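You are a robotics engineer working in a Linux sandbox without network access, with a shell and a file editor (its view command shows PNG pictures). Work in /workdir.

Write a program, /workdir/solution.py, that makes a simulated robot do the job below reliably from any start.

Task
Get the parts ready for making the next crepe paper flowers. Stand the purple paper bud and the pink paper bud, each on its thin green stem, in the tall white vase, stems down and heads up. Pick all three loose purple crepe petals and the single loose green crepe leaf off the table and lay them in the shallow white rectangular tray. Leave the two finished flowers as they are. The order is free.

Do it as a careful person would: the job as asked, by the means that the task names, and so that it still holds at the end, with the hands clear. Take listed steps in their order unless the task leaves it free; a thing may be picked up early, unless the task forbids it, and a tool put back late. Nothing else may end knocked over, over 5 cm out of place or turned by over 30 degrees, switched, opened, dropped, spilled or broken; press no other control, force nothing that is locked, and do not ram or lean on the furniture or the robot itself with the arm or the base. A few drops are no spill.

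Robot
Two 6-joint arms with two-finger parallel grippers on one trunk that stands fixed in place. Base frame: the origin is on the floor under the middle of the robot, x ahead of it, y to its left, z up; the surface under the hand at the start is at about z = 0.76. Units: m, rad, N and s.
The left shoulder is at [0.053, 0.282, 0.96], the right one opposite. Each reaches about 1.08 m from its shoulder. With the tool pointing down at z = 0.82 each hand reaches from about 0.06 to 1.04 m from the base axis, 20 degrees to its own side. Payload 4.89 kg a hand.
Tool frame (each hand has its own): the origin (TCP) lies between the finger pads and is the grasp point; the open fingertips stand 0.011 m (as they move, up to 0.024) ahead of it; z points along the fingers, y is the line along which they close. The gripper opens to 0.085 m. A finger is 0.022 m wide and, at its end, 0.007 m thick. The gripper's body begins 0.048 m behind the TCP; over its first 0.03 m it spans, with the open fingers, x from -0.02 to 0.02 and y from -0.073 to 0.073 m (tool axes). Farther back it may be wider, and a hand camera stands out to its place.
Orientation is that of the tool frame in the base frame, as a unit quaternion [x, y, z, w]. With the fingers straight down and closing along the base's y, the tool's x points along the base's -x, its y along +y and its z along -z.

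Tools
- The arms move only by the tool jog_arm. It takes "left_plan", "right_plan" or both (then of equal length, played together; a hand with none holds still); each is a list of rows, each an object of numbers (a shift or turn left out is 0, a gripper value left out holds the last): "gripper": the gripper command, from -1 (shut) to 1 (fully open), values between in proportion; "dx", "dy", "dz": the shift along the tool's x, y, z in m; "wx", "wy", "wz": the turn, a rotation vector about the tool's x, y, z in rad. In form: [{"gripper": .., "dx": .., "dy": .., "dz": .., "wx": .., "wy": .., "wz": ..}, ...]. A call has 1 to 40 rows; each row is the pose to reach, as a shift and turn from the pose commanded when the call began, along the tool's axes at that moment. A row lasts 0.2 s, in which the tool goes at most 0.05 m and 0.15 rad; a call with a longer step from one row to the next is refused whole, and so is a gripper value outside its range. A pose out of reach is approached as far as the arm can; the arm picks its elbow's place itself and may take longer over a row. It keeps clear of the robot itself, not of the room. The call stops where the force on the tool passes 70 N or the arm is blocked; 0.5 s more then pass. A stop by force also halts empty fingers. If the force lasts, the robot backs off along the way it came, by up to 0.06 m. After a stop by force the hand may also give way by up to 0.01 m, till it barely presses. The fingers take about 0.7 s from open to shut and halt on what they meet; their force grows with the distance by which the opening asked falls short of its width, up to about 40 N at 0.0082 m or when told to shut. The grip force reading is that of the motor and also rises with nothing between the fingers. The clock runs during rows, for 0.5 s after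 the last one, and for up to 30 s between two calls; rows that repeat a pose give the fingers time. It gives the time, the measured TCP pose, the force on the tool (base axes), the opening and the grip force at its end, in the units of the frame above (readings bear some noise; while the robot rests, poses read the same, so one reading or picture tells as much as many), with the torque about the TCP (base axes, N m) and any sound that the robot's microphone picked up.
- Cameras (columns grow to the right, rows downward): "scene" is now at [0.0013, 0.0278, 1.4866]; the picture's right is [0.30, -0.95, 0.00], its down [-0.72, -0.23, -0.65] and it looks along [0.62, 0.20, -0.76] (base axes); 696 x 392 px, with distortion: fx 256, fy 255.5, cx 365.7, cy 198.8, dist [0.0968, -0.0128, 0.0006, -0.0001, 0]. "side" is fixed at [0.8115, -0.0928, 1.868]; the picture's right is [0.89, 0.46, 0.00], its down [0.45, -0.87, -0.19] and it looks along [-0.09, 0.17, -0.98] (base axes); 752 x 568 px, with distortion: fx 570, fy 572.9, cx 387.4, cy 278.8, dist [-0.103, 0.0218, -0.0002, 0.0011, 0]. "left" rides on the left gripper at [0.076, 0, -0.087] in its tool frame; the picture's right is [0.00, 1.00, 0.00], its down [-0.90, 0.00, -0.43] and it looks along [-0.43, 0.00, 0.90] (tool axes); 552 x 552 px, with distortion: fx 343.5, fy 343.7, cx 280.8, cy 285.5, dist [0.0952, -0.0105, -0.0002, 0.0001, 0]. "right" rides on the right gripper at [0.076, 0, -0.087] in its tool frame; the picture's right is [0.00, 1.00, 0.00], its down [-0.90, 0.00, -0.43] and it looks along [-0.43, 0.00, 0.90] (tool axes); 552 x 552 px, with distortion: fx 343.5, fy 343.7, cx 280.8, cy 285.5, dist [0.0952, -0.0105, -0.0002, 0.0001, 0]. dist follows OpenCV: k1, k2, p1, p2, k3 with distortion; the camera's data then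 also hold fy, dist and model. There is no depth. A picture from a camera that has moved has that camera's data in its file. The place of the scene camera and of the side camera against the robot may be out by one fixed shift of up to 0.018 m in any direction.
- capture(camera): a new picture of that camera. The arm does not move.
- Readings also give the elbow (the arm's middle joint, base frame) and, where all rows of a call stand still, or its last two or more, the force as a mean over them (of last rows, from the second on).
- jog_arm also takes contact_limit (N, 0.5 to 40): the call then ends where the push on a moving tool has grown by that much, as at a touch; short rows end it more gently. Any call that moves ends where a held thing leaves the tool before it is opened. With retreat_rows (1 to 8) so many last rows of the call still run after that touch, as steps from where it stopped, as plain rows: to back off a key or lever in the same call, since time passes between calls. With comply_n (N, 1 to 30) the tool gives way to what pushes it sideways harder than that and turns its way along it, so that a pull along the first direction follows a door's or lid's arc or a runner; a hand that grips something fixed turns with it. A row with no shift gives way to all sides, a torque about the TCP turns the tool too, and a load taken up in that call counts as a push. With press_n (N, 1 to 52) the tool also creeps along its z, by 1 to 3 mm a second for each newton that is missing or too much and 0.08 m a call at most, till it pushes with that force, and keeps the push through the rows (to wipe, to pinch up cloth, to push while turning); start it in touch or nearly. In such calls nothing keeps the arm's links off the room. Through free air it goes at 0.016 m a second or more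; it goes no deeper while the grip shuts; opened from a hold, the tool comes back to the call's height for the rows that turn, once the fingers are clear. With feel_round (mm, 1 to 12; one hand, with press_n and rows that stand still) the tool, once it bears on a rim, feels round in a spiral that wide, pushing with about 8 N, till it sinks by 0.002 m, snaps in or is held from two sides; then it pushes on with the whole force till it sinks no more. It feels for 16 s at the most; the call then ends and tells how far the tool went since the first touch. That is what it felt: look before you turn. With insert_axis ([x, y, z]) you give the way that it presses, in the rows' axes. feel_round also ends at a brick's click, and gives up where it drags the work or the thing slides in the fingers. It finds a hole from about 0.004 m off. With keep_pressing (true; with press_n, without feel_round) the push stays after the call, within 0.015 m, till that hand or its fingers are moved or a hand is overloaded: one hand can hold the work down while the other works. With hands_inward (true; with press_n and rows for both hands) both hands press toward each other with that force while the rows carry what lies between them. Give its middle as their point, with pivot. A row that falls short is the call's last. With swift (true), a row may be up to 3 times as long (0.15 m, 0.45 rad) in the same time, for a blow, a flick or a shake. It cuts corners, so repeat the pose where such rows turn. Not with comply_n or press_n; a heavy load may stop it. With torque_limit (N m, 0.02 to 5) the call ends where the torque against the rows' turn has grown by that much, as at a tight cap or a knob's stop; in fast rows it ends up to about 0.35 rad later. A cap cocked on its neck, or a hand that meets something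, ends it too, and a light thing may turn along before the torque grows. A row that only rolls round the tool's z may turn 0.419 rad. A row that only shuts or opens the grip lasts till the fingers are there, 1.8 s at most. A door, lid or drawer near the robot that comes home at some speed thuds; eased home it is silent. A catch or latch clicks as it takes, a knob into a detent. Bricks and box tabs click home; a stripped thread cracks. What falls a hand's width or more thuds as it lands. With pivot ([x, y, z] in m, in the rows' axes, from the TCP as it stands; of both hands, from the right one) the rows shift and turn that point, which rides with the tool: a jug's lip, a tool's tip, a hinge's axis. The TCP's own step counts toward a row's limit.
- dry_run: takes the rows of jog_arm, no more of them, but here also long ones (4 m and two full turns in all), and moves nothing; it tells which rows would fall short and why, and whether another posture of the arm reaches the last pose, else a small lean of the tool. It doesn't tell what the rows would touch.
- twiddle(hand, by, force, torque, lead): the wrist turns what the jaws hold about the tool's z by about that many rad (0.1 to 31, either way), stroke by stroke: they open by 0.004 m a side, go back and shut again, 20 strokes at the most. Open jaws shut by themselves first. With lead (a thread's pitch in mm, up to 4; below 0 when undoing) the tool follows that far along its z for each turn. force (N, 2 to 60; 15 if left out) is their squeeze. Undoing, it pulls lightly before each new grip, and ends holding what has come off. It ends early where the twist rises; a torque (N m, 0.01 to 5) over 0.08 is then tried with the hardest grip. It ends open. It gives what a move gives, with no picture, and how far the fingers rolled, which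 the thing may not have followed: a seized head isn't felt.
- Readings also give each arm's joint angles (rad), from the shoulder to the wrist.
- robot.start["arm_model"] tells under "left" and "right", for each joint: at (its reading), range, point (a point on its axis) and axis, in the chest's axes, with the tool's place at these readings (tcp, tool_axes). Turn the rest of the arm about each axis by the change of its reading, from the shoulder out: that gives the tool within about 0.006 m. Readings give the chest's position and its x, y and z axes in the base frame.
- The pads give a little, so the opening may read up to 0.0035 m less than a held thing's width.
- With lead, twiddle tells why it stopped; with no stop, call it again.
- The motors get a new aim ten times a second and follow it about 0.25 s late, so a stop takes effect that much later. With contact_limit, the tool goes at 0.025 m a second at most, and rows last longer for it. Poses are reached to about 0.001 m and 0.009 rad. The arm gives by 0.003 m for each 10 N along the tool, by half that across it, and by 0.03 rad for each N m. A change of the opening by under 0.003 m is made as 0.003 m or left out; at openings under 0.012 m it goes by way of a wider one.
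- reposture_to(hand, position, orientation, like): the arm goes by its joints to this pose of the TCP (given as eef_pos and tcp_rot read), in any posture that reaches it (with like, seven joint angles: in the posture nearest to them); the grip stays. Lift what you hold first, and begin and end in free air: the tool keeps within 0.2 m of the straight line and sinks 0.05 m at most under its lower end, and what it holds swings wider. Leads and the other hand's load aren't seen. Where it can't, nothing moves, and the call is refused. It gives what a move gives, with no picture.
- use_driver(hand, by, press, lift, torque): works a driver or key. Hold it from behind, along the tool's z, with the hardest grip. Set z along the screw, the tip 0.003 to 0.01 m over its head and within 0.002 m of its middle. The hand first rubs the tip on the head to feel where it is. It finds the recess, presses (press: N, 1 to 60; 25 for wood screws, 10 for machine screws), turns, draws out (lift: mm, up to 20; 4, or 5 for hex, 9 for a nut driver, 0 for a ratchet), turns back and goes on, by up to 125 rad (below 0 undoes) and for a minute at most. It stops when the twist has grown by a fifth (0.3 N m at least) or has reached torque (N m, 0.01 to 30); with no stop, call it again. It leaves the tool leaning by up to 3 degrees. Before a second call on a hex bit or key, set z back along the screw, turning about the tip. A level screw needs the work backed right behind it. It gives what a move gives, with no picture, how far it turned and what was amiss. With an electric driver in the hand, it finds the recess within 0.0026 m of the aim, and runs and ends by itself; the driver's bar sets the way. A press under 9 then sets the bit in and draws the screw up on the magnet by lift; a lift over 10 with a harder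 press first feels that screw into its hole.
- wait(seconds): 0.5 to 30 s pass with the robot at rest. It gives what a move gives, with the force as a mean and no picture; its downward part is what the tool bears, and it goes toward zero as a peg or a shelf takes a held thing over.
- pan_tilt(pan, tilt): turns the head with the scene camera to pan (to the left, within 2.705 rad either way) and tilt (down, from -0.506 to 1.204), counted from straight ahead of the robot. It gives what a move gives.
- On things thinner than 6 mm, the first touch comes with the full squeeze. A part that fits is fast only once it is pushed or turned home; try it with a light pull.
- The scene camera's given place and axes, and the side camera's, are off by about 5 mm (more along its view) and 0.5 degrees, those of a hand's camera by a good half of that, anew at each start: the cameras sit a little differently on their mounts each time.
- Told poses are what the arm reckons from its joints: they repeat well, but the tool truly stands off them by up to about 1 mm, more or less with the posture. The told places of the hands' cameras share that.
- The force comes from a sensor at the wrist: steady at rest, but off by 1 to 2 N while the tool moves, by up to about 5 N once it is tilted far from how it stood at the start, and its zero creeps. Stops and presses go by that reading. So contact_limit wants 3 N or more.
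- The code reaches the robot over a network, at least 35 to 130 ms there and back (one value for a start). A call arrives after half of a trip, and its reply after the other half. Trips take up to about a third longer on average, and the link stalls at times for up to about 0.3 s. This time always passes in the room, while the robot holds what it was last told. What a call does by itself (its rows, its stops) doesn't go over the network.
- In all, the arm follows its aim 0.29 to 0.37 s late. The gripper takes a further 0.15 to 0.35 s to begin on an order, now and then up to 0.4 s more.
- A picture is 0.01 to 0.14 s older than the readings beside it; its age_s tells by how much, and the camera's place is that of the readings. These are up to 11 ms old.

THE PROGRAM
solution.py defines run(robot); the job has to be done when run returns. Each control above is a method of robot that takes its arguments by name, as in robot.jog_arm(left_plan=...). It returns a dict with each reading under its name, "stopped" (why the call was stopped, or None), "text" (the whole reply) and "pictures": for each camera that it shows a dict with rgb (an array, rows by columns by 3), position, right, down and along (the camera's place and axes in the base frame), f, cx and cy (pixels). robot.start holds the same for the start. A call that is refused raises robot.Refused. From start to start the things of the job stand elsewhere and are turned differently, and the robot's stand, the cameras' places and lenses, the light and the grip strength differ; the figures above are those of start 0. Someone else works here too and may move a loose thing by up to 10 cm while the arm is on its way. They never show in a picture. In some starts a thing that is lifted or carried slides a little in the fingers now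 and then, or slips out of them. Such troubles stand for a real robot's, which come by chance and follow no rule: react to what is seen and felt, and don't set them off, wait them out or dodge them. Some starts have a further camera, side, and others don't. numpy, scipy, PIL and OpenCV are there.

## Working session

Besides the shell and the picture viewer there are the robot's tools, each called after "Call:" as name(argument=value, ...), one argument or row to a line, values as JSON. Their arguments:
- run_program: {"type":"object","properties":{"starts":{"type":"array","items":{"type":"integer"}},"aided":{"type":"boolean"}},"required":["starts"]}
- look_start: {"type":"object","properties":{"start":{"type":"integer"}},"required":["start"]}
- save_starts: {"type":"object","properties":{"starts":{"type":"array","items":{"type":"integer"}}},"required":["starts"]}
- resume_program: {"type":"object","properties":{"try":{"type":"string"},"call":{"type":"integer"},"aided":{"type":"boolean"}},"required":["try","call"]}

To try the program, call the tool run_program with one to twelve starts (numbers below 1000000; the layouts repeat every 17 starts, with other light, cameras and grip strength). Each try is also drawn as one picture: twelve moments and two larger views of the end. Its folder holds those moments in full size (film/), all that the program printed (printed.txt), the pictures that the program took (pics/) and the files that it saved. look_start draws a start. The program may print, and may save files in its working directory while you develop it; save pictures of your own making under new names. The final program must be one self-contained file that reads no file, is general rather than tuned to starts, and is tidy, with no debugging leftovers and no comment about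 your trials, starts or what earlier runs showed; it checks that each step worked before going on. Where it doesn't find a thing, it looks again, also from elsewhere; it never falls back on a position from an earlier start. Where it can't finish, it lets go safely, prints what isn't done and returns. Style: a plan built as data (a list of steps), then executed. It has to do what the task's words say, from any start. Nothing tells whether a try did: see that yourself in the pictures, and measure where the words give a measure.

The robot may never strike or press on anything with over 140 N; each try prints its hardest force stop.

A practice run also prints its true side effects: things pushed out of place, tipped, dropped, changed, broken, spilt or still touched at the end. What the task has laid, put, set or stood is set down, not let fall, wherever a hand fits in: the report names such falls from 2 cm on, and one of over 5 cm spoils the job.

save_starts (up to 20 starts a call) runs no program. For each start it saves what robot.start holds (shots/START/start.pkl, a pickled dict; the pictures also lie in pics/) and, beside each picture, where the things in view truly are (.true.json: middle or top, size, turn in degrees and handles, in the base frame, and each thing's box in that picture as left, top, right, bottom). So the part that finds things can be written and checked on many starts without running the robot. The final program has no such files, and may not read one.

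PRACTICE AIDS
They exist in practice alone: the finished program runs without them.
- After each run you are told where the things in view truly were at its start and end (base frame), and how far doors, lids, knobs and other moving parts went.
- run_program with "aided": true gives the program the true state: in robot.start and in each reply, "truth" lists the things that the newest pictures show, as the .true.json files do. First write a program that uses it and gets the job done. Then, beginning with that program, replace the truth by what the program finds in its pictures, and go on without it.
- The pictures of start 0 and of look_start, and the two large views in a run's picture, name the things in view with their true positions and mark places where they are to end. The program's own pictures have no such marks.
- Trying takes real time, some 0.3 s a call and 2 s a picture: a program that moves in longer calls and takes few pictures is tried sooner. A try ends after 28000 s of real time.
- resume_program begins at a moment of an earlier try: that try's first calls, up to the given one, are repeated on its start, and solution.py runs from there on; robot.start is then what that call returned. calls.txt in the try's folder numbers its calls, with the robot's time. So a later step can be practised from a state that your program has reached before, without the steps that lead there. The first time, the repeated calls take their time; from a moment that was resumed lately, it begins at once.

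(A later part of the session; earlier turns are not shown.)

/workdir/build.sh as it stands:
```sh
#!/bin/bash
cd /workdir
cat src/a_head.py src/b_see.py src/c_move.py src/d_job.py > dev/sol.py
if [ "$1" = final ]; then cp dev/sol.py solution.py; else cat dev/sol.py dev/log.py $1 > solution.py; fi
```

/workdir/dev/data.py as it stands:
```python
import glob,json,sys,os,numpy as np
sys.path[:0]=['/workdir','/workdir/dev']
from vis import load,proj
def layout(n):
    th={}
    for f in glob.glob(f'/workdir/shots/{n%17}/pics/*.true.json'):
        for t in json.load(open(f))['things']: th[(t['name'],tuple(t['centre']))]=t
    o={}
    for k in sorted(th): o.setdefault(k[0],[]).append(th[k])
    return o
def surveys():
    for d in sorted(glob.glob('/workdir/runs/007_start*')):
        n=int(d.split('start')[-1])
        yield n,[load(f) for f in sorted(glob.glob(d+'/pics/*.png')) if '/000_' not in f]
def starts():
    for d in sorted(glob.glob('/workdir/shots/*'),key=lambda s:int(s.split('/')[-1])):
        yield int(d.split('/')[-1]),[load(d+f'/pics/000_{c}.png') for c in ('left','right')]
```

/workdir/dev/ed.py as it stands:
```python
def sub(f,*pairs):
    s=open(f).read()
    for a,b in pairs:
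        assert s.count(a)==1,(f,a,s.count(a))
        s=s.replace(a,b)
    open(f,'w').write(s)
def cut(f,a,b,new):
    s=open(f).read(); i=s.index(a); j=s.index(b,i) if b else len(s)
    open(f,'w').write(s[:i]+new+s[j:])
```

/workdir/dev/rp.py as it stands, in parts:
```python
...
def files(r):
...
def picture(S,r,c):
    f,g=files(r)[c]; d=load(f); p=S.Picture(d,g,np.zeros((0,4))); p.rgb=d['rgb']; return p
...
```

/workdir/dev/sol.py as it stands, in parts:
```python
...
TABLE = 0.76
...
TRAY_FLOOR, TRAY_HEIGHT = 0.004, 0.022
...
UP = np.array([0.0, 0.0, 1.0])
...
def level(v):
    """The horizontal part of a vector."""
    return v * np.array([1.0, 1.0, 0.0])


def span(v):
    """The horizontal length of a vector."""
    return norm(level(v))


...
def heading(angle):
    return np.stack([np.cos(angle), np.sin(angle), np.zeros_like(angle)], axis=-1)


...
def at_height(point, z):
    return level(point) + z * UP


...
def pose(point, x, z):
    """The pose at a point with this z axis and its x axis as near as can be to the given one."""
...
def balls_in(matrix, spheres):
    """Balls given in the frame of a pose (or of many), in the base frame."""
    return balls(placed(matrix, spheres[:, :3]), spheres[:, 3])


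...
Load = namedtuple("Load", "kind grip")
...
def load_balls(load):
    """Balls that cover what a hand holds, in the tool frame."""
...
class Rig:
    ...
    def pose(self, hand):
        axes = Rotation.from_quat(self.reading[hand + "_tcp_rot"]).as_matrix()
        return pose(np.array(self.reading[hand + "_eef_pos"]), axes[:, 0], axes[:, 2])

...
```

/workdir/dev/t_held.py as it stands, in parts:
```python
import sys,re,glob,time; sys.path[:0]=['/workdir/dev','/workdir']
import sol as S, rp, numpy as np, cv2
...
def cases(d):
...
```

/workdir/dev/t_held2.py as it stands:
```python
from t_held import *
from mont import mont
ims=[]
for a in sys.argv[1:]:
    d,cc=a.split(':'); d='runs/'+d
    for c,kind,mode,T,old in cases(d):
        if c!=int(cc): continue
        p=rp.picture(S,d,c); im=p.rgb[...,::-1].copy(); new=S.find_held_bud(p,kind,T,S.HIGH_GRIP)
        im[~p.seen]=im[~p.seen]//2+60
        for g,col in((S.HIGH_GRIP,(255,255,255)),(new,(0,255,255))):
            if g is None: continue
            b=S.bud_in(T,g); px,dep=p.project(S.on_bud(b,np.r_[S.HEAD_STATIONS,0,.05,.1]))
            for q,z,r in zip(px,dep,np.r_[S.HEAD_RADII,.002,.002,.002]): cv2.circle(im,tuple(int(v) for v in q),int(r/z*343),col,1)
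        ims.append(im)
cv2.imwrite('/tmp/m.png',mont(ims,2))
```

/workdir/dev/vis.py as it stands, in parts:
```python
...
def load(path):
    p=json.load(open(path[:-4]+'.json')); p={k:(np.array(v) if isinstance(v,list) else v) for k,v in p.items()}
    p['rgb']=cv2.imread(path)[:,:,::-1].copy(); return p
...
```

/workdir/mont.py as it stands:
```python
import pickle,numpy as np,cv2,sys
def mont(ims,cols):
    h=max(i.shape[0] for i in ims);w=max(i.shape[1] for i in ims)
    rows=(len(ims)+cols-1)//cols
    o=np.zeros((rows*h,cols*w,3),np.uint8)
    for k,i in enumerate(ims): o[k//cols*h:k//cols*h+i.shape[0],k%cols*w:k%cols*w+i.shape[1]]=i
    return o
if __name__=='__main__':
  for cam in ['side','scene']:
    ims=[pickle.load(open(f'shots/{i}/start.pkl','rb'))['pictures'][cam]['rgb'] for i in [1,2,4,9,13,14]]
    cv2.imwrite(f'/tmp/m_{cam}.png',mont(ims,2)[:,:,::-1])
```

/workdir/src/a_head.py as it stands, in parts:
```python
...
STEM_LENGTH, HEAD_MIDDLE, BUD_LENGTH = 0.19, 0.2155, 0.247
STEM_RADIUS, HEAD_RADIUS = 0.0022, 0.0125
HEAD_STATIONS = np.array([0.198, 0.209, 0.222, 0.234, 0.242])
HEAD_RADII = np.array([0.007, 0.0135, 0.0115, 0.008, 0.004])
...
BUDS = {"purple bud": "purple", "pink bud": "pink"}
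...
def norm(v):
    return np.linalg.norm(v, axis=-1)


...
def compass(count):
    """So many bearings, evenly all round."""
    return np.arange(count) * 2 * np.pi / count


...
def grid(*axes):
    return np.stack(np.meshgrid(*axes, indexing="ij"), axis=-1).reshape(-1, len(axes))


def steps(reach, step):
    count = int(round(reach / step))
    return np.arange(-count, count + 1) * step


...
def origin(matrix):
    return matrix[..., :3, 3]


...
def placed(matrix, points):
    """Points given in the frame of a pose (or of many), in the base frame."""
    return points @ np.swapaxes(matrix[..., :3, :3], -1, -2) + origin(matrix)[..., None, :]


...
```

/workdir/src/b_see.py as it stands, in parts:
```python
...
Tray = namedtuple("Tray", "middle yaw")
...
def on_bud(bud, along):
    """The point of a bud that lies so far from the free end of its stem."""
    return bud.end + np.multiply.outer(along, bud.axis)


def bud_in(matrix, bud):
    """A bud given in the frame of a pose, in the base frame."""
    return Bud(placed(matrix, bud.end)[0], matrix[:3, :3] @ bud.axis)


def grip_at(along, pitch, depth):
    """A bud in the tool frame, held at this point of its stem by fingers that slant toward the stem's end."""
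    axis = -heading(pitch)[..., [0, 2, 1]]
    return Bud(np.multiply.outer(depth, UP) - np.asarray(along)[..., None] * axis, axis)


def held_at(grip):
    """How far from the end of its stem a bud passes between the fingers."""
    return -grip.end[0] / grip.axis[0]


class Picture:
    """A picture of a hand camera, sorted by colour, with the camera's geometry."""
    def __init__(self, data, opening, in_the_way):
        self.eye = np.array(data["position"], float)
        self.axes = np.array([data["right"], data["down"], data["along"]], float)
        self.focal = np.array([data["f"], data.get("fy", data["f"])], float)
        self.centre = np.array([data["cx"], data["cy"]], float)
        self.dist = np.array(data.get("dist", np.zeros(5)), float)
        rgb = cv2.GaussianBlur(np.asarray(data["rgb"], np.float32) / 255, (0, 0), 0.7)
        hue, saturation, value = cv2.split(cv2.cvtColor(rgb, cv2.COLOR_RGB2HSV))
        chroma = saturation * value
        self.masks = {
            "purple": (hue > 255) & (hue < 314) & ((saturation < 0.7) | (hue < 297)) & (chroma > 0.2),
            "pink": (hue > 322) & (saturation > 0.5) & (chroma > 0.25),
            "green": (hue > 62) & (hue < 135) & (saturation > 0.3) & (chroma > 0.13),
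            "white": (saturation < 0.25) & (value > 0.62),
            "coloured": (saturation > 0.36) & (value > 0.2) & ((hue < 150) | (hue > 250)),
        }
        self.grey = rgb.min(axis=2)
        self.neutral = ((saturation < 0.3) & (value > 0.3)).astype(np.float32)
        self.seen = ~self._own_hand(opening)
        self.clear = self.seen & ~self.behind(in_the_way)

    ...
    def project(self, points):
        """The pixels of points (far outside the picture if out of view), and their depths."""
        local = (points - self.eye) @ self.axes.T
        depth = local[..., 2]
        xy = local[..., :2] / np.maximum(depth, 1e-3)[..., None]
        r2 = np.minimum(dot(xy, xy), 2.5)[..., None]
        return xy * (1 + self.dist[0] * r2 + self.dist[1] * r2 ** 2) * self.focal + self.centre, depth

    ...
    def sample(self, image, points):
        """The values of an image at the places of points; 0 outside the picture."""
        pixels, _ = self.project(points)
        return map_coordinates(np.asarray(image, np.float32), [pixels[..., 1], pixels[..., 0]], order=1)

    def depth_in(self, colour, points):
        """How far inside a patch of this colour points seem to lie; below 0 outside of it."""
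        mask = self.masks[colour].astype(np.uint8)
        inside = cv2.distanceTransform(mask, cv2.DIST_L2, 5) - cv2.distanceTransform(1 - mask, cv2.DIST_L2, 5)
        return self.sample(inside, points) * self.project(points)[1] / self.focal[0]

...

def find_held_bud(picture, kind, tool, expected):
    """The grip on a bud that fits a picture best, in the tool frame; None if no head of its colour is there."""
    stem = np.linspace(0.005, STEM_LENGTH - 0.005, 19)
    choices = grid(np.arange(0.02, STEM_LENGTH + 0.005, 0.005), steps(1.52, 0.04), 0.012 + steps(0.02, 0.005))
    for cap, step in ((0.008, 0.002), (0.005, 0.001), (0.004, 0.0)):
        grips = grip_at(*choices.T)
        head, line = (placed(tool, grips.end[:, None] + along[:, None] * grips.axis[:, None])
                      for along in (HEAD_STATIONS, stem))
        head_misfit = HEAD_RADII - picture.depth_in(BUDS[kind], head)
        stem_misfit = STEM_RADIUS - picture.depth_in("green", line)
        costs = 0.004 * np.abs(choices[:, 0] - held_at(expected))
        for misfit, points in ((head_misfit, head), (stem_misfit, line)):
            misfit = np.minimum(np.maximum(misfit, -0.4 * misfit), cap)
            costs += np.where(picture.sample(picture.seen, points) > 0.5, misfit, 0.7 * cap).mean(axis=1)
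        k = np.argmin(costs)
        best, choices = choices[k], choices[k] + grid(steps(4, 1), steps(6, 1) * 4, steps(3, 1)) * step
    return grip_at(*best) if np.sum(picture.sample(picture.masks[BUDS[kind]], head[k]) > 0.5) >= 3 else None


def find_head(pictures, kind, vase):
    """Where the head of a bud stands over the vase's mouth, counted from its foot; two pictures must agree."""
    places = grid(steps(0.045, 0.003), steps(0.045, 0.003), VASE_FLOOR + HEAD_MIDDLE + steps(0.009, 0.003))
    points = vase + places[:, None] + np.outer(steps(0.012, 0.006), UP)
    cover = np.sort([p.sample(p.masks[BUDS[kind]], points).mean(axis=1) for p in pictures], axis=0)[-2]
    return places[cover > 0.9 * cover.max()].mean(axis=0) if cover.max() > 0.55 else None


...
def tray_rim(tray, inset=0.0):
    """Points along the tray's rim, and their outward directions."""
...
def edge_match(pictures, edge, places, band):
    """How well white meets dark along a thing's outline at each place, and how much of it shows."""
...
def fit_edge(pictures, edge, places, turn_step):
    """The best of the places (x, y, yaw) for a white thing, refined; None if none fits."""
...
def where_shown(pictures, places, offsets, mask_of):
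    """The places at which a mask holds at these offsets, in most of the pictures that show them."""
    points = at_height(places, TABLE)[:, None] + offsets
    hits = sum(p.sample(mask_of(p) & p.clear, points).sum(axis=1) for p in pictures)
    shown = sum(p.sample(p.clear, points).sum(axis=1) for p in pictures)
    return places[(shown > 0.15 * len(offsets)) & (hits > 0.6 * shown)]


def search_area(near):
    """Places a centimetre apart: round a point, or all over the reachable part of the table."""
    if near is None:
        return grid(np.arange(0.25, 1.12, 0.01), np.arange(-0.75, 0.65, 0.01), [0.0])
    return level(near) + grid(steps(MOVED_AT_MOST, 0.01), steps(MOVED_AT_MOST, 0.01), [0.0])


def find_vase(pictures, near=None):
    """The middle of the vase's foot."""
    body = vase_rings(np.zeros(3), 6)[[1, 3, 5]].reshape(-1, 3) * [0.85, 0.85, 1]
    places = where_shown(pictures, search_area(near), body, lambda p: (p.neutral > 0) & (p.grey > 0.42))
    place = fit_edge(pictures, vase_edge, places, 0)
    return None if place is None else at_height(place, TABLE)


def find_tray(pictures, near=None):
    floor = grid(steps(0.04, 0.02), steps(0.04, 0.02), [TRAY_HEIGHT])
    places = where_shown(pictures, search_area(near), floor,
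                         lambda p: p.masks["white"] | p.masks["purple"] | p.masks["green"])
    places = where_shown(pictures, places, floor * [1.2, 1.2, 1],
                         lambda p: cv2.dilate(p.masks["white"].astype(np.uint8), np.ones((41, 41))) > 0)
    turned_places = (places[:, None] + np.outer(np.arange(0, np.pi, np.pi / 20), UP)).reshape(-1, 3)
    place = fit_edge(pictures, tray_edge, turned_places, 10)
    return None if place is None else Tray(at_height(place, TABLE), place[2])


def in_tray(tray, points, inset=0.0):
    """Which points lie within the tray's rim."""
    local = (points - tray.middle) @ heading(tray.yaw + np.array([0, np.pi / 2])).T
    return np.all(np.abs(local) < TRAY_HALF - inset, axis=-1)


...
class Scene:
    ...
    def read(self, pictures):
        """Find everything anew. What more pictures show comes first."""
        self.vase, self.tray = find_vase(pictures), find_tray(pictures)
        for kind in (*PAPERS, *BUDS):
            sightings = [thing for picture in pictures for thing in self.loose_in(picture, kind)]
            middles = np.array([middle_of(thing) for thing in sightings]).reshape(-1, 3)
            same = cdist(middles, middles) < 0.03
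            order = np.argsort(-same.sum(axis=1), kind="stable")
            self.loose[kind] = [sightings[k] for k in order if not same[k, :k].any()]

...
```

View /tmp/m.png

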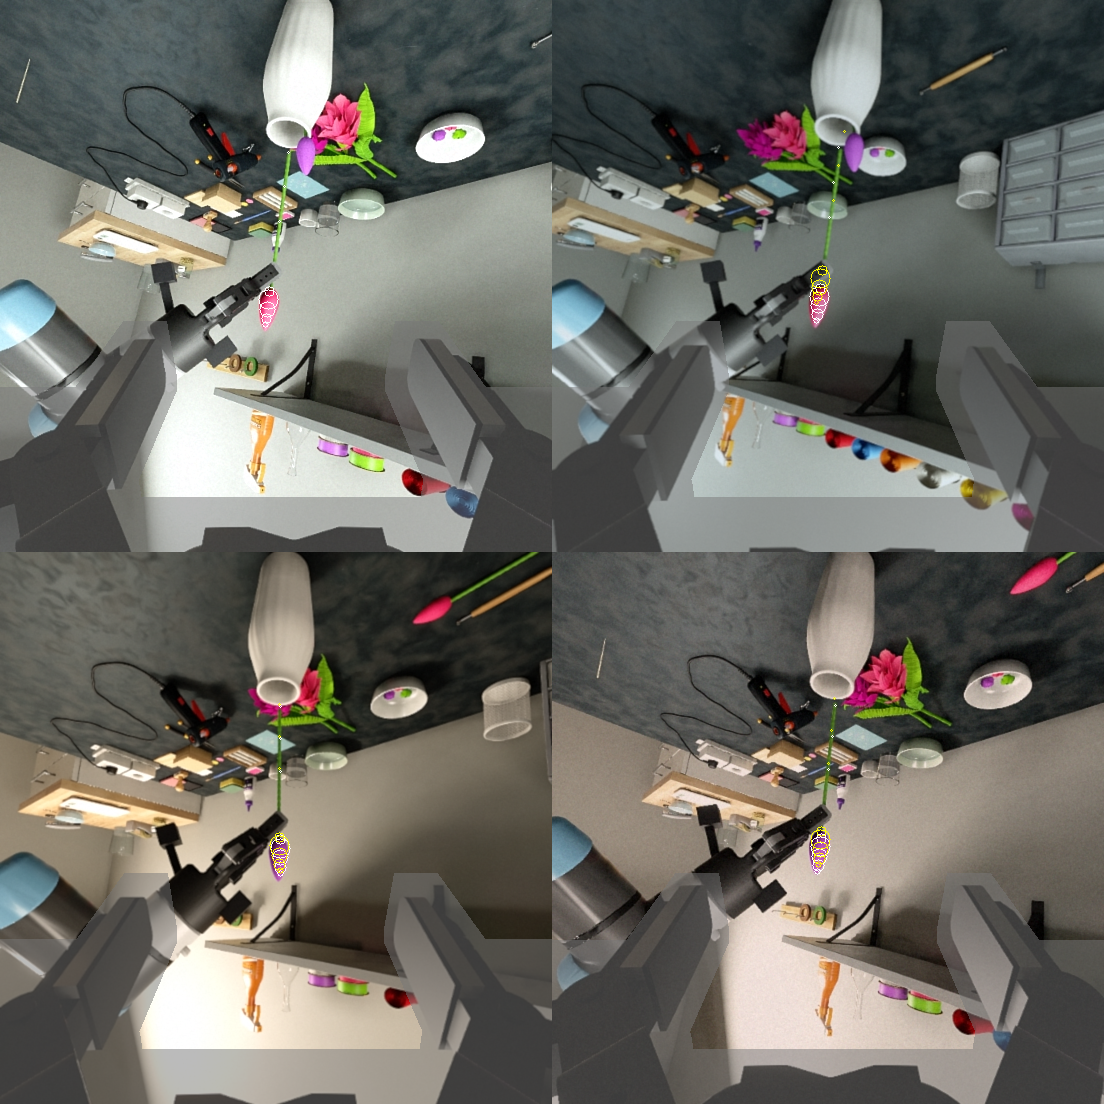

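```bash
cd /workdir; cat > /tmp/e.py <<'E'
import sys; sys.path[:0]=['/workdir/dev']
from ed import *
cut('src/b_see.py','def find_held_bud(','def find_head(','''def find_held_bud(picture, kind, tool, expected):
    """The grip on a bud that fits a picture best, in the tool frame; None if no head of its colour is there."""
    def misfit(colour, points, radii, cap):
        lacking = radii - picture.depth_in(colour, placed(tool, points))
        shown = picture.sample(picture.seen, placed(tool, points)) > 0.5
        return np.where(shown, np.minimum(np.maximum(lacking, -0.4 * lacking), cap), 0.7 * cap).mean(axis=1)

    stem = np.linspace(0.01, STEM_LENGTH - 0.01, 18) - held_at(expected)
    choices = grid(np.arange(0.02, STEM_LENGTH + 0.005, 0.005), steps(1.52, 0.04), 0.012 + steps(0.02, 0.005))
    for cap, step in ((0.008, 0.002), (0.005, 0.001), (0.004, 0.0)):
        ends, axes = (values[:, None] for values in grip_at(*choices.T))
        heads = ends + HEAD_STATIONS[:, None] * axes
        costs = (misfit(BUDS[kind], heads, HEAD_RADII, 0.015) + 0.004 * np.abs(choices[:, 0] - held_at(expected))
                 + misfit("green", ends + (choices[:, :1] + stem)[..., None] * axes, STEM_RADIUS, cap))
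        k = np.argmin(costs)
        best, choices = choices[k], choices[k] + step * grid(steps(4, 1), steps(24, 4), steps(3, 1))
    on_head = picture.sample(picture.masks[BUDS[kind]], placed(tool, heads[k]))
    return grip_at(*best) if on_head.mean() > 0.5 else None


''')
E
python /tmp/e.py; ./build.sh; python dev/t_held.py
```

```text
runs/018_start172 190 I [0.168 0.787 0.015] [0.173 0.788 0.014] 0.19
runs/018_start172 193 I [0.168 0.789 0.015] [0.174 0.792 0.015] 0.2
runs/018_start172 230 I [0.168 0.78  0.014] [0.173 0.792 0.012] 0.2
runs/018_start174 171 I [0.161 0.77  0.017] [0.166 0.772 0.014] 0.19
runs/018_start174 206 I [0.163 0.777 0.015] [0.168 0.776 0.011] 0.2
runs/018_start182 251 I [0.164 0.783 0.017] [0.171 0.792 0.011] 0.19
runs/018_start182 254 I [0.166 0.794 0.015] [0.172 0.792 0.01 ] 0.19
runs/018_start182 290 I [0.166 0.785 0.015] [0.172 0.788 0.01 ] 0.19
runs/018_start182 293 I [0.168 0.786 0.013] [0.174 0.776 0.008] 0.19
runs/018_start185 198 I [0.164 0.8   0.018] [0.165 0.788 0.023] 0.19
runs/018_start185 239 I [0.165 0.794 0.018] [0.166 0.792 0.023] 0.19
runs/018_start186 203 I [0.168 0.792 0.018] [0.173 0.788 0.014] 0.19
runs/024_start194 201 I [0.172 0.78  0.016] [0.174 0.816 0.012] 0.2
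runs/024_start200 195 I None [0.166 0.8   0.016]
runs/024_start202 186 H [0.124 0.025 0.02 ] [0.125 0.028 0.016] 0.19
runs/024_start202 199 I [0.173 0.804 0.013] [0.171 0.832 0.012] 0.19
runs/024_start204 154 I [0.166 0.793 0.019] [0.167 0.796 0.023] 0.18
runs/024_start204 157 I [0.165 0.796 0.018] [0.168 0.796 0.022] 0.19
runs/024_start204 192 I [0.166 0.794 0.017] [0.169 0.792 0.022] 0.19
runs/024_start204 195 I [0.165 0.776 0.018] [0.169 0.784 0.022] 0.2
runs/024_start205 158 I [0.172 0.781 0.014] [0.174 0.768 0.009] 0.18
runs/024_start205 161 I [0.171 0.777 0.015] [0.172 0.792 0.011] 0.18
runs/024_start205 182 H [0.118 0.047 0.021] [0.118 0.052 0.017] 0.18
runs/024_start205 195 I [0.169 0.79  0.013] [0.174 0.804 0.01 ] 0.18
runs/024_start206 207 I [0.17  0.8   0.015] [0.168 0.804 0.019] 0.17
('H', False) 47 [0.12  0.026 0.018 0.12  0.029 0.018] [0.009 0.021 0.002 0.008 0.021 0.003]
('H', True) 4 [0.159 0.787 0.018 0.161 0.791 0.019] [0.002 0.006 0.    0.001 0.009 0.002]
('I', True) 88 [0.167 0.788 0.016 0.169 0.788 0.016] [0.003 0.008 0.002 0.003 0.011 0.004]
```

```bash
cd /workdir; cat > /tmp/e.py <<'E'
import sys; sys.path[:0]=['/workdir/dev']
from ed import *
sub('src/b_see.py',('''    def depth_in(self, colour, points):
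        """How far inside a patch of this colour points seem to lie; below 0 outside of it."""
        mask = self.masks[colour].astype(np.uint8)
''','''    def depth_in(self, mask, points):
        """How far inside a mask points seem to lie; below 0 outside of it."""
        mask = mask.astype(np.uint8)
'''),('''    def misfit(colour, points, radii, cap):
        lacking = radii - picture.depth_in(colour, placed(tool, points))
''','''    def misfit(mask, points, radii, cap):
        lacking = radii - picture.depth_in(mask, placed(tool, points))
'''),('''    stem = np.linspace(0.01, STEM_LENGTH - 0.01, 18) - held_at(expected)
''','''    size = int(0.005 * picture.focal[0] / norm(origin(tool) - picture.eye)) * 2 + 1
    thin_green = cv2.morphologyEx(picture.masks["green"].astype(np.uint8), cv2.MORPH_TOPHAT, np.ones((size, size)))
    colour = picture.masks[BUDS[kind]]
    stem = np.linspace(0.01, STEM_LENGTH - 0.01, 36) - held_at(expected)
'''),('misfit(BUDS[kind], heads,','misfit(colour, heads,'),('misfit("green", ends','misfit(thin_green, ends'),
('''    on_head = picture.sample(picture.masks[BUDS[kind]], placed(tool, heads[k]))
    return grip_at(*best) if on_head.mean() > 0.5 else None
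''','''    return grip_at(*best) if picture.sample(colour, placed(tool, heads[k])).mean() > 0.5 else None
'''))
E
python /tmp/e.py; ./build.sh; python dev/t_held.py
```

```text
runs/018_start172 190 I [0.168 0.787 0.015] [0.173 0.792 0.014] 0.3
runs/018_start172 193 I [0.168 0.789 0.015] [0.174 0.792 0.015] 0.3
runs/018_start172 230 I [0.168 0.78  0.014] [0.173 0.788 0.012] 0.29
runs/018_start174 171 I [0.161 0.77  0.017] [0.166 0.768 0.014] 0.31
runs/018_start182 251 I [0.164 0.783 0.017] [0.171 0.788 0.011] 0.29
runs/018_start182 254 I [0.166 0.794 0.015] [0.172 0.792 0.01 ] 0.29
runs/018_start182 290 I [0.166 0.785 0.015] [0.172 0.788 0.01 ] 0.31
runs/018_start182 293 I [0.168 0.786 0.013] [0.174 0.776 0.008] 0.32
runs/018_start185 239 I [0.165 0.794 0.018] [0.166 0.792 0.023] 0.37
runs/018_start186 203 I [0.168 0.792 0.018] [0.173 0.788 0.014] 0.31
runs/024_start194 201 I [0.172 0.78  0.016] [0.174 0.816 0.012] 0.36
runs/024_start194 204 I [0.17  0.797 0.016] [0.174 0.824 0.014] 0.31
runs/024_start200 195 I None [0.167 0.784 0.015]
runs/024_start202 186 H [0.124 0.025 0.02 ] [0.125 0.028 0.016] 0.3
runs/024_start202 199 I [0.173 0.804 0.013] [0.171 0.832 0.012] 0.3
runs/024_start204 154 I [0.166 0.793 0.019] [0.167 0.796 0.023] 0.31
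runs/024_start204 157 I [0.165 0.796 0.018] [0.168 0.796 0.022] 0.31
runs/024_start204 192 I [0.166 0.794 0.017] [0.169 0.792 0.022] 0.31
runs/024_start205 158 I [0.172 0.781 0.014] [0.173 0.784 0.01 ] 0.29
runs/024_start205 161 I [0.171 0.777 0.015] [0.173 0.784 0.01 ] 0.3
runs/024_start205 182 H [0.118 0.047 0.021] [0.118 0.052 0.017] 0.3
runs/024_start205 195 I [0.169 0.79  0.013] [0.174 0.804 0.01 ] 0.3
('H', False) 47 [0.12  0.026 0.018 0.12  0.029 0.018] [0.009 0.021 0.002 0.008 0.02  0.003]
('H', True) 4 [0.159 0.787 0.018 0.161 0.791 0.019] [0.002 0.006 0.    0.001 0.009 0.002]
('I', True) 88 [0.167 0.788 0.016 0.169 0.789 0.016] [0.003 0.008 0.002 0.003 0.011 0.003]
```

```bash
cd /workdir; sed -i 's/        ims.append(im)/        c0=p.project(S.on_bud(S.bud_in(T,S.HIGH_GRIP),.12))[0].astype(int); m=np.zeros_like(im); m[p.masks["green"]]=(0,255,0); m[p.masks["pink"]]=(0,0,255); cr=lambda i:i[max(c0[1]-110,0):c0[1]+110,c0[0]-45:c0[0]+45]; ims.append(cv2.resize(np.hstack([cr(im),cr(m)]),None,fx=3,fy=3,interpolation=0))/' dev/t_held2.py; python dev/t_held2.py 024_start194:201 024_start202:199
```

```text
(no output)
```

View /tmp/m.png

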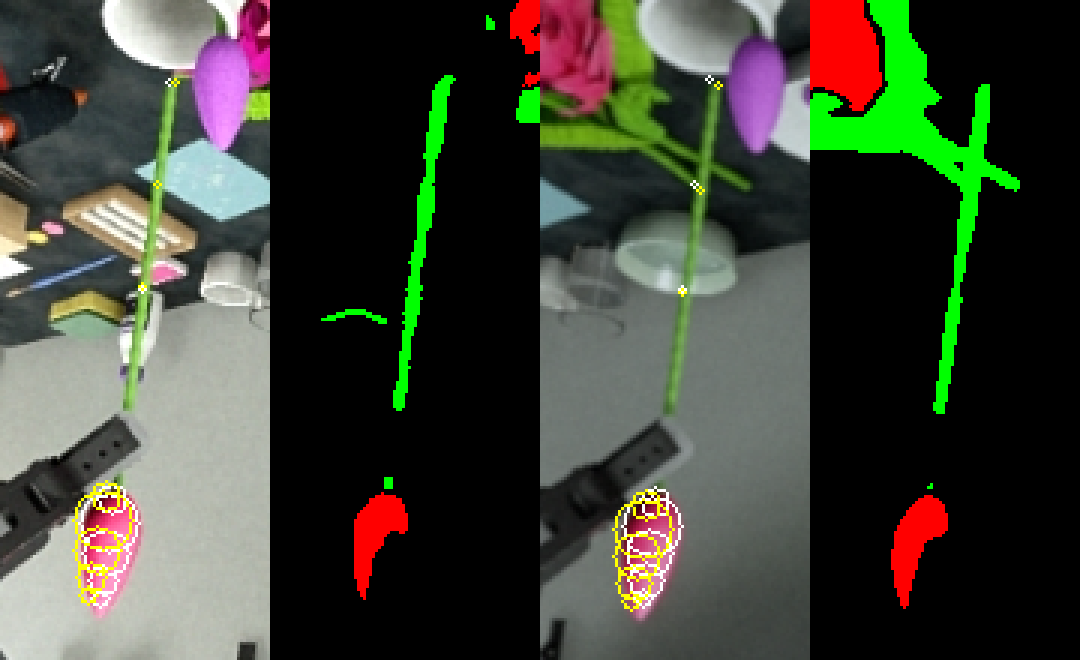

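```bash
cd /workdir; cat > /tmp/t.py <<'E'
import sys; sys.path[:0]=['/workdir/dev','/workdir']
from t_held import *
for d in sorted(glob.glob('runs/024_*')+glob.glob('runs/018_*')):
    o=[]
    for c,kind,mode,T,old in cases(d):
        if mode!='I' or old is None: continue
        p=rp.picture(S,d,c); rgb=cv2.GaussianBlur(p.rgb.astype(np.float32)/255,(0,0),.7); h,s,v=cv2.split(cv2.cvtColor(rgb,cv2.COLOR_RGB2HSV))
        g=S.find_held_bud(p,kind,T,S.HIGH_GRIP); pts=S.on_bud(S.bud_in(T,g),np.arange(.205,.228,.003))[:,None]+S.steps(.006,.002)[:,None]*p.axes[0]
        px=p.project(pts.reshape(-1,3))[0].round().astype(int); H,Sa,V=(a[px[:,1],px[:,0]] for a in (h,s,v))
        o.append(f'{kind[:2]} h{np.percentile(H,5):.0f}-{np.percentile(H,95):.0f} s{np.percentile(Sa,5):.2f} c{np.percentile(Sa*V,5):.2f}')
    print(d[5:],*o[::2],sep=' | ')
E
python /tmp/t.py; sed -n 1,60p dev/t_see.py
```

```text
018_start172 | pu h297-303 s0.53 c0.35 | pi h342-343 s0.75 c0.67
018_start174 | pu h300-302 s0.56 c0.31 | pi h344-347 s0.83 c0.58
018_start176 | pu h288-289 s0.58 c0.44 | pu h289-289 s0.59 c0.43 | pi h339-343 s0.81 c0.69
018_start177 | pu h290-293 s0.51 c0.36 | pi h340-342 s0.70 c0.64
018_start178 | pu h284-289 s0.50 c0.43 | pi h336-339 s0.69 c0.64
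018_start180 | pu h283-285 s0.58 c0.43 | pi h337-340 s0.79 c0.63
018_start181 | pu h287-290 s0.52 c0.38 | pi h338-344 s0.71 c0.51
018_start182 | pu h282-284 s0.55 c0.38 | pi h336-341 s0.73 c0.54
018_start184 | pu h289-294 s0.53 c0.32 | pi h339-341 s0.70 c0.53
018_start185 | pu h282-287 s0.52 c0.39 | pu h282-287 s0.53 c0.38 | pi h335-339 s0.73 c0.54
018_start186 | pu h298-301 s0.50 c0.33 | pi h342-345 s0.70 c0.62
024_start177 | pu h290-293 s0.51 c0.36 | pi h339-343 s0.69 c0.66 | pi h340-342 s0.70 c0.63 | pi h340-342 s0.77 c0.66
024_start194 | pu h287-295 s0.38 c0.38 | pi h334-345 s0.47 c0.46
024_start200 | pu h286-288 s0.60 c0.36 | pi h340-345 s0.84 c0.54
024_start201 | pu h302-305 s0.50 c0.38 | pi h341-346 s0.63 c0.63
024_start202 | pu h283-285 s0.40 c0.36 | pi h333-343 s0.48 c0.38
024_start203 | pu h286-289 s0.57 c0.38 | pi h338-343 s0.80 c0.55
024_start204 | pu h292-295 s0.48 c0.42 | pi h340-341 s0.65 c0.59
024_start205 | pu h292-299 s0.45 c0.41 | pi h336-345 s0.77 c0.57
024_start206 | pu h293-300 s0.45 c0.44 | pi h336-344 s0.59 c0.59
024_start211 | pu h285-287 s0.55 c0.46 | pi h337-340 s0.73 c0.65
import sys,time; sys.path[:0]=['/workdir/dev']
from data import *; import sol as S, itertools, cv2
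np.set_printoptions(precision=1,suppress=True)
for n,ps in itertools.chain(surveys(),starts() if len(sys.argv)>1 else []):
    L=layout(n); P=[S.Picture(p,0.085,np.zeros((0,4))) for p in ps]
    s=f'{n} '
    for k,nm in (('petal','crepe petal'),('leaf','crepe leaf')):
        F=[f for p in P for f in S.find_pieces(p,k)]; C=np.array([t['centre'] for t in L[nm]])
        d=np.array([S.span(C-f.middle) for f in F]).reshape(-1,len(C))
        s+=f' {k} {(d<0.02).sum(0)} fp{(d.min(1)>0.02).sum()} e{d.min(1).max()*1000 if len(d) else 0:.0f}'
        if len(F): s+=' %.0f-%.0f'%(min([f.width for f in F])*1000,max([f.width for f in F])*1000)
    for k,T in zip(S.BUDS,L['paper bud']):
        F=[b for p in P for b in S.find_lying_buds(p,k)]
        s+=f' {k[:3]} '+','.join('%.0f'%(S.span(S.middle_of(b)-T['centre'])*1000) for b in F)
    print(s)
```

```bash
cd /workdir; python dev/t_see.py > /tmp/a.txt; sed -i 's/"pink": (hue > 322) & (saturation > 0.5) & (chroma > 0.25)/"pink": (hue > 322) \& (saturation > 0.33) \& (chroma > 0.25)/' src/b_see.py; ./build.sh; python dev/t_see.py > /tmp/b.txt; wc -l /tmp/a.txt; diff /tmp/a.txt /tmp/b.txt | head -30; python dev/t_held.py | tail -3; python dev/t_held.py | grep "194\|202\|None"
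```

```text
12 /tmp/a.txt
('H', False) 47 [0.12  0.026 0.018 0.12  0.029 0.018] [0.009 0.021 0.002 0.008 0.021 0.003]
('H', True) 4 [0.159 0.787 0.018 0.161 0.789 0.019] [0.002 0.006 0.    0.001 0.008 0.002]
('I', True) 88 [0.167 0.788 0.016 0.168 0.787 0.016] [0.003 0.008 0.002 0.003 0.008 0.003]
runs/024_start200 195 I None [0.167 0.784 0.015]
runs/024_start202 186 H [0.124 0.025 0.02 ] [0.124 0.028 0.016] 0.32
runs/024_start202 199 I [0.173 0.804 0.013] [0.166 0.812 0.016] 0.33
```

```bash
cd /workdir; cat > /tmp/e.py <<'E'
import sys; sys.path[:0]=['/workdir/dev']
from ed import *
cut('src/b_see.py','def find_tray(','def in_tray(','''def find_tray(pictures, before=None):
    """The tray. If it was seen before, that place is tried too, and its ends are told apart as they were."""
    floor = grid(steps(0.04, 0.02), steps(0.04, 0.02), [TRAY_HEIGHT])
    places = where_shown(pictures, search_area(before and before.middle), floor,
                         lambda p: p.masks["white"] | p.masks["purple"] | p.masks["green"])
    places = where_shown(pictures, places, floor * [1.2, 1.2, 1],
                         lambda p: cv2.dilate(p.masks["white"].astype(np.uint8), np.ones((41, 41))) > 0)
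    yaw = before.yaw if before else 0.0
    places = (places[:, None] + np.outer(yaw + steps(np.pi / 2, np.pi / 20), UP)).reshape(-1, 3)
    if before:
        places = np.vstack([places, at_height(before.middle, yaw)])
    place = fit_edge(pictures, tray_edge, places, 10)
    return None if place is None else Tray(at_height(place, TABLE), place[2])


''')
sub('src/b_see.py',('''        self.vase, self.tray = find_vase(pictures), find_tray(pictures)
''','''        self.vase = find_vase(pictures)
        self.tray = (self.tray and find_tray(pictures, self.tray)) or find_tray(pictures)
'''))
E
python /tmp/e.py; ./build.sh; cat > dev/t_hover.py <<'E'
import sys,re,glob,time; sys.path[:0]=['/workdir/dev','/workdir']
import sol as S, rp, numpy as np, cv2
from vis import load
np.set_printoptions(precision=3,suppress=True,linewidth=200)
num=lambda s:np.array([float(x) for x in re.findall(r'-?\d+\.\d*(?:e-?\d+)?',s)])
C=np.array([[0,1,0],[-.903,0,-.43],[-.43,0,.903]])
rng=np.random.default_rng(0)
out=[]
for d in sorted(glob.glob('runs/024_*')+glob.glob('runs/023_*')):
    L=open(d+'/log.txt').read().split('\n'); F=rp.files(d); prev=''; T=None
    for l in L:
        if 'truth petal tray' in l: v=num(l); T=S.Tray(np.array([v[0],v[1],.76]),np.radians(v[3])); continue
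        if 'truth' in l: continue
        m=re.match(r'\s+#(\d+) capture',l)
        if m: c=int(m[1])
        if l.startswith('>> lay_piece'): kind='leaf' if 'leaf' in l else 'petal'
        if '= find_tray' in l and 'find_held_piece' in prev:
            D=load(F[c][0]); A=np.array([D['right'],D['down'],D['along']]).T@C; tool=S.pose(np.array(D['position'])-A@S.CAMERA_IN_TOOL,A[:,0],A[:,2])
            p=S.Picture(D,F[c][1],S.balls_in(tool,S.load_balls(S.Load(kind,0.))))
            def res(b):
                t=S.find_tray([p],b)
                if t is None: return 'none'
                return 'ok' if S.span(t.middle-T.middle)<.012 and abs(np.sin(t.yaw-T.yaw))<.1 else 'stay!' if S.span(t.middle-b.middle)<.015 and abs(t.yaw-b.yaw)<.15 else 'wrong'
            r=[res(S.Tray(T.middle+S.level(rng.normal(size=3))*.002,T.yaw+rng.normal()*.015))]+[res(S.Tray(T.middle+far*S.heading(rng.uniform(0,6.3)),T.yaw+rng.normal()*.1)) for far in (.03,.06)]
            out.append(r)
            if r[0]!='ok' or 'stay!' in r: print(d,c,r)
        prev=l
from collections import Counter
for k in range(3): print(Counter(o[k] for o in out))
E
python dev/t_hover.py
```

```text
runs/024_start177 144 ['wrong', 'wrong', 'wrong']
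runs/024_start177 150 ['none', 'none', 'none']
runs/024_start194 127 ['wrong', 'ok', 'ok']
runs/024_start200 68 ['wrong', 'wrong', 'wrong']
runs/024_start200 100 ['wrong', 'wrong', 'ok']
runs/024_start203 47 ['wrong', 'wrong', 'ok']
runs/024_start203 128 ['none', 'none', 'none']
runs/024_start211 139 ['none', 'wrong', 'none']
Counter({'ok': 62, 'wrong': 5, 'none': 3})
Counter({'ok': 59, 'wrong': 9, 'none': 2})
Counter({'ok': 57, 'wrong': 9, 'none': 4})
```

```bash
cd /workdir; cat > /tmp/e.py <<'E'
s=open('/workdir/dev/t_hover.py').read()
s=s.replace("            if r[0]!='ok' or 'stay!' in r: print(d,c,r)","""            if r[0]!='ok' or 'stay!' in r:
                t=S.find_tray([p],T); near=S.at_height(T.middle,T.yaw)+S.grid(S.steps(.008,.002),S.steps(.008,.002),S.steps(.04,.02))
                a,b=S.edge_match([p],S.tray_edge,near,.0025)
                print(d,c,r,a.max(),b[a.argmax()],near[a.argmax()]-near.mean(0),t and (t.middle-T.middle,t.yaw-T.yaw,S.edge_match([p],S.tray_edge,S.at_height(t.middle,t.yaw)[None],.0025)))
                im=p.rgb=D['rgb'][...,::-1].copy(); im[~p.clear]//=2
                for q in p.project(S.tray_rim(T)[0])[0]: cv2.circle(im,tuple(int(x) for x in q),3,(0,0,255),-1)
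                IM.append(cv2.resize(im,None,fx=.6,fy=.6))""").replace("out=[]","out=[];IM=[]")
s+="\nfrom mont import mont\nif IM: cv2.imwrite('/tmp/m.png',mont(IM[:9],3))\n"
open('/workdir/dev/t_hover.py','w').write(s)
E
python /tmp/e.py; python dev/t_hover.py
```

```text
runs/024_start177 144 ['wrong', 'wrong', 'wrong'] 0.5133743420807615 0.6041666666666666 [ 0.002 -0.002  0.04 ] (array([-0.028,  0.008,  0.   ]), np.float64(-1.5507963267948965), (array([0.608]), array([0.479])))
runs/024_start177 150 ['none', 'none', 'none'] 0.42439186910413346 0.29166666666666663 [-0.004 -0.004 -0.02 ] None
runs/024_start194 127 ['wrong', 'ok', 'ok'] 0.5785820612591274 0.6041666666666666 [ 0.004 -0.002 -0.   ] (array([-0.001, -0.003,  0.   ]), np.float64(0.030000000000000027), (array([0.583]), array([0.729])))
runs/024_start200 68 ['wrong', 'wrong', 'wrong'] 0.7814818187303266 0.5429213804503281 [ 0.002 -0.004  0.   ] (array([-0.007,  0.036,  0.   ]), np.float64(-1.5807963267948961), (array([0.623]), array([0.25])))
runs/024_start200 100 ['wrong', 'wrong', 'ok'] 0.7532117301470613 0.4583333333333333 [0.   0.   0.02] (array([0., 0., 0.]), np.float64(0.020000000000000018), (array([0.753]), array([0.458])))
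runs/024_start203 47 ['wrong', 'wrong', 'ok'] 0.5086729052948625 0.4583333333333333 [ 0.002 -0.002 -0.02 ] (array([0.001, 0.   , 0.   ]), np.float64(-0.010000000000000009), (array([0.643]), array([0.5])))
runs/024_start203 128 ['none', 'none', 'none'] 0.39744405722131537 0.6666666666666666 [-0.004  0.004 -0.02 ] (array([-0.034,  0.014,  0.   ]), np.float64(1.533716694115407), (array([0.501]), array([0.521])))
runs/024_start211 139 ['none', 'wrong', 'none'] 0.3997099611678293 0.6754503343254328 [-0.002  0.004 -0.04 ] None
Counter({'ok': 62, 'wrong': 5, 'none': 3})
Counter({'ok': 59, 'wrong': 9, 'none': 2})
Counter({'ok': 57, 'wrong': 9, 'none': 4})
```

View /tmp/m.png

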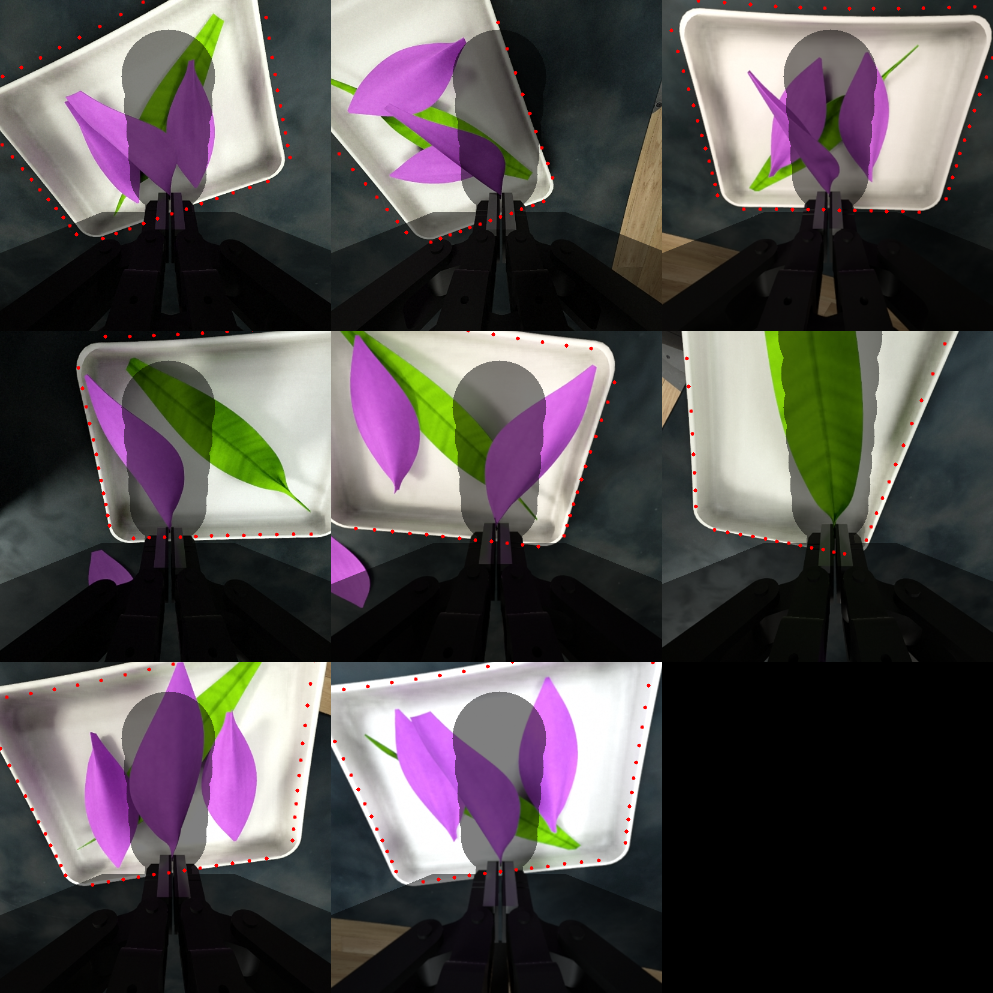

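```bash
cd /workdir; python - <<'E'
s=open('/workdir/dev/t_hover.py').read()
a=s.index("            def res(b):"); b=s.index("        prev=l")
s=s[:a]+"""            row=[]
            for far in (0,.008,.016,.03,.06):
                pl=S.at_height(T.middle,T.yaw)+far*S.heading(S.compass(8)+T.yaw)
                pts,ow=S.tray_rim(S.Tray(pl,pl[:,2])); i,o=pts-.009*ow,pts+.009*ow
                w=p.sample(p.clear,o)*p.sample(p.clear,i); good=(p.sample(p.grey,i)-p.sample(p.grey,o)>.1)
                row.append([S.edge_match([p],S.tray_edge,pl,.009)[0],(w*good).sum(1)/np.maximum(w.sum(1),8)])
            out.append(row)
"""+s[b:s.index("from collections")]+"""
A=np.array(out)
for m in (0,1):
  for k in range(5): print(m,k,np.percentile(A[:,k,m],[0,2,10,50,90,98,100]))
"""
open('/workdir/dev/t_hover2.py','w').write(s)
E
python dev/t_hover2.py
```

```text
0 0 [0.432 0.528 0.655 0.701 0.751 0.767 0.772]
0 1 [-0.261 -0.002  0.36   0.664  0.737  0.752  0.793]
0 2 [-0.469 -0.224 -0.065  0.326  0.601  0.679  0.727]
0 3 [-0.065  0.     0.111  0.307  0.521  0.609  0.683]
0 4 [-0.324 -0.095 -0.034  0.089  0.382  0.464  0.505]
1 0 [0.824 0.905 0.962 1.    1.    1.    1.   ]
1 1 [0.    0.25  0.555 0.955 1.    1.    1.   ]
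1 2 [0.    0.    0.058 0.5   0.875 0.947 1.   ]
1 3 [0.    0.    0.125 0.5   0.773 0.915 1.   ]
1 4 [0.    0.    0.    0.125 0.625 0.766 1.   ]
```

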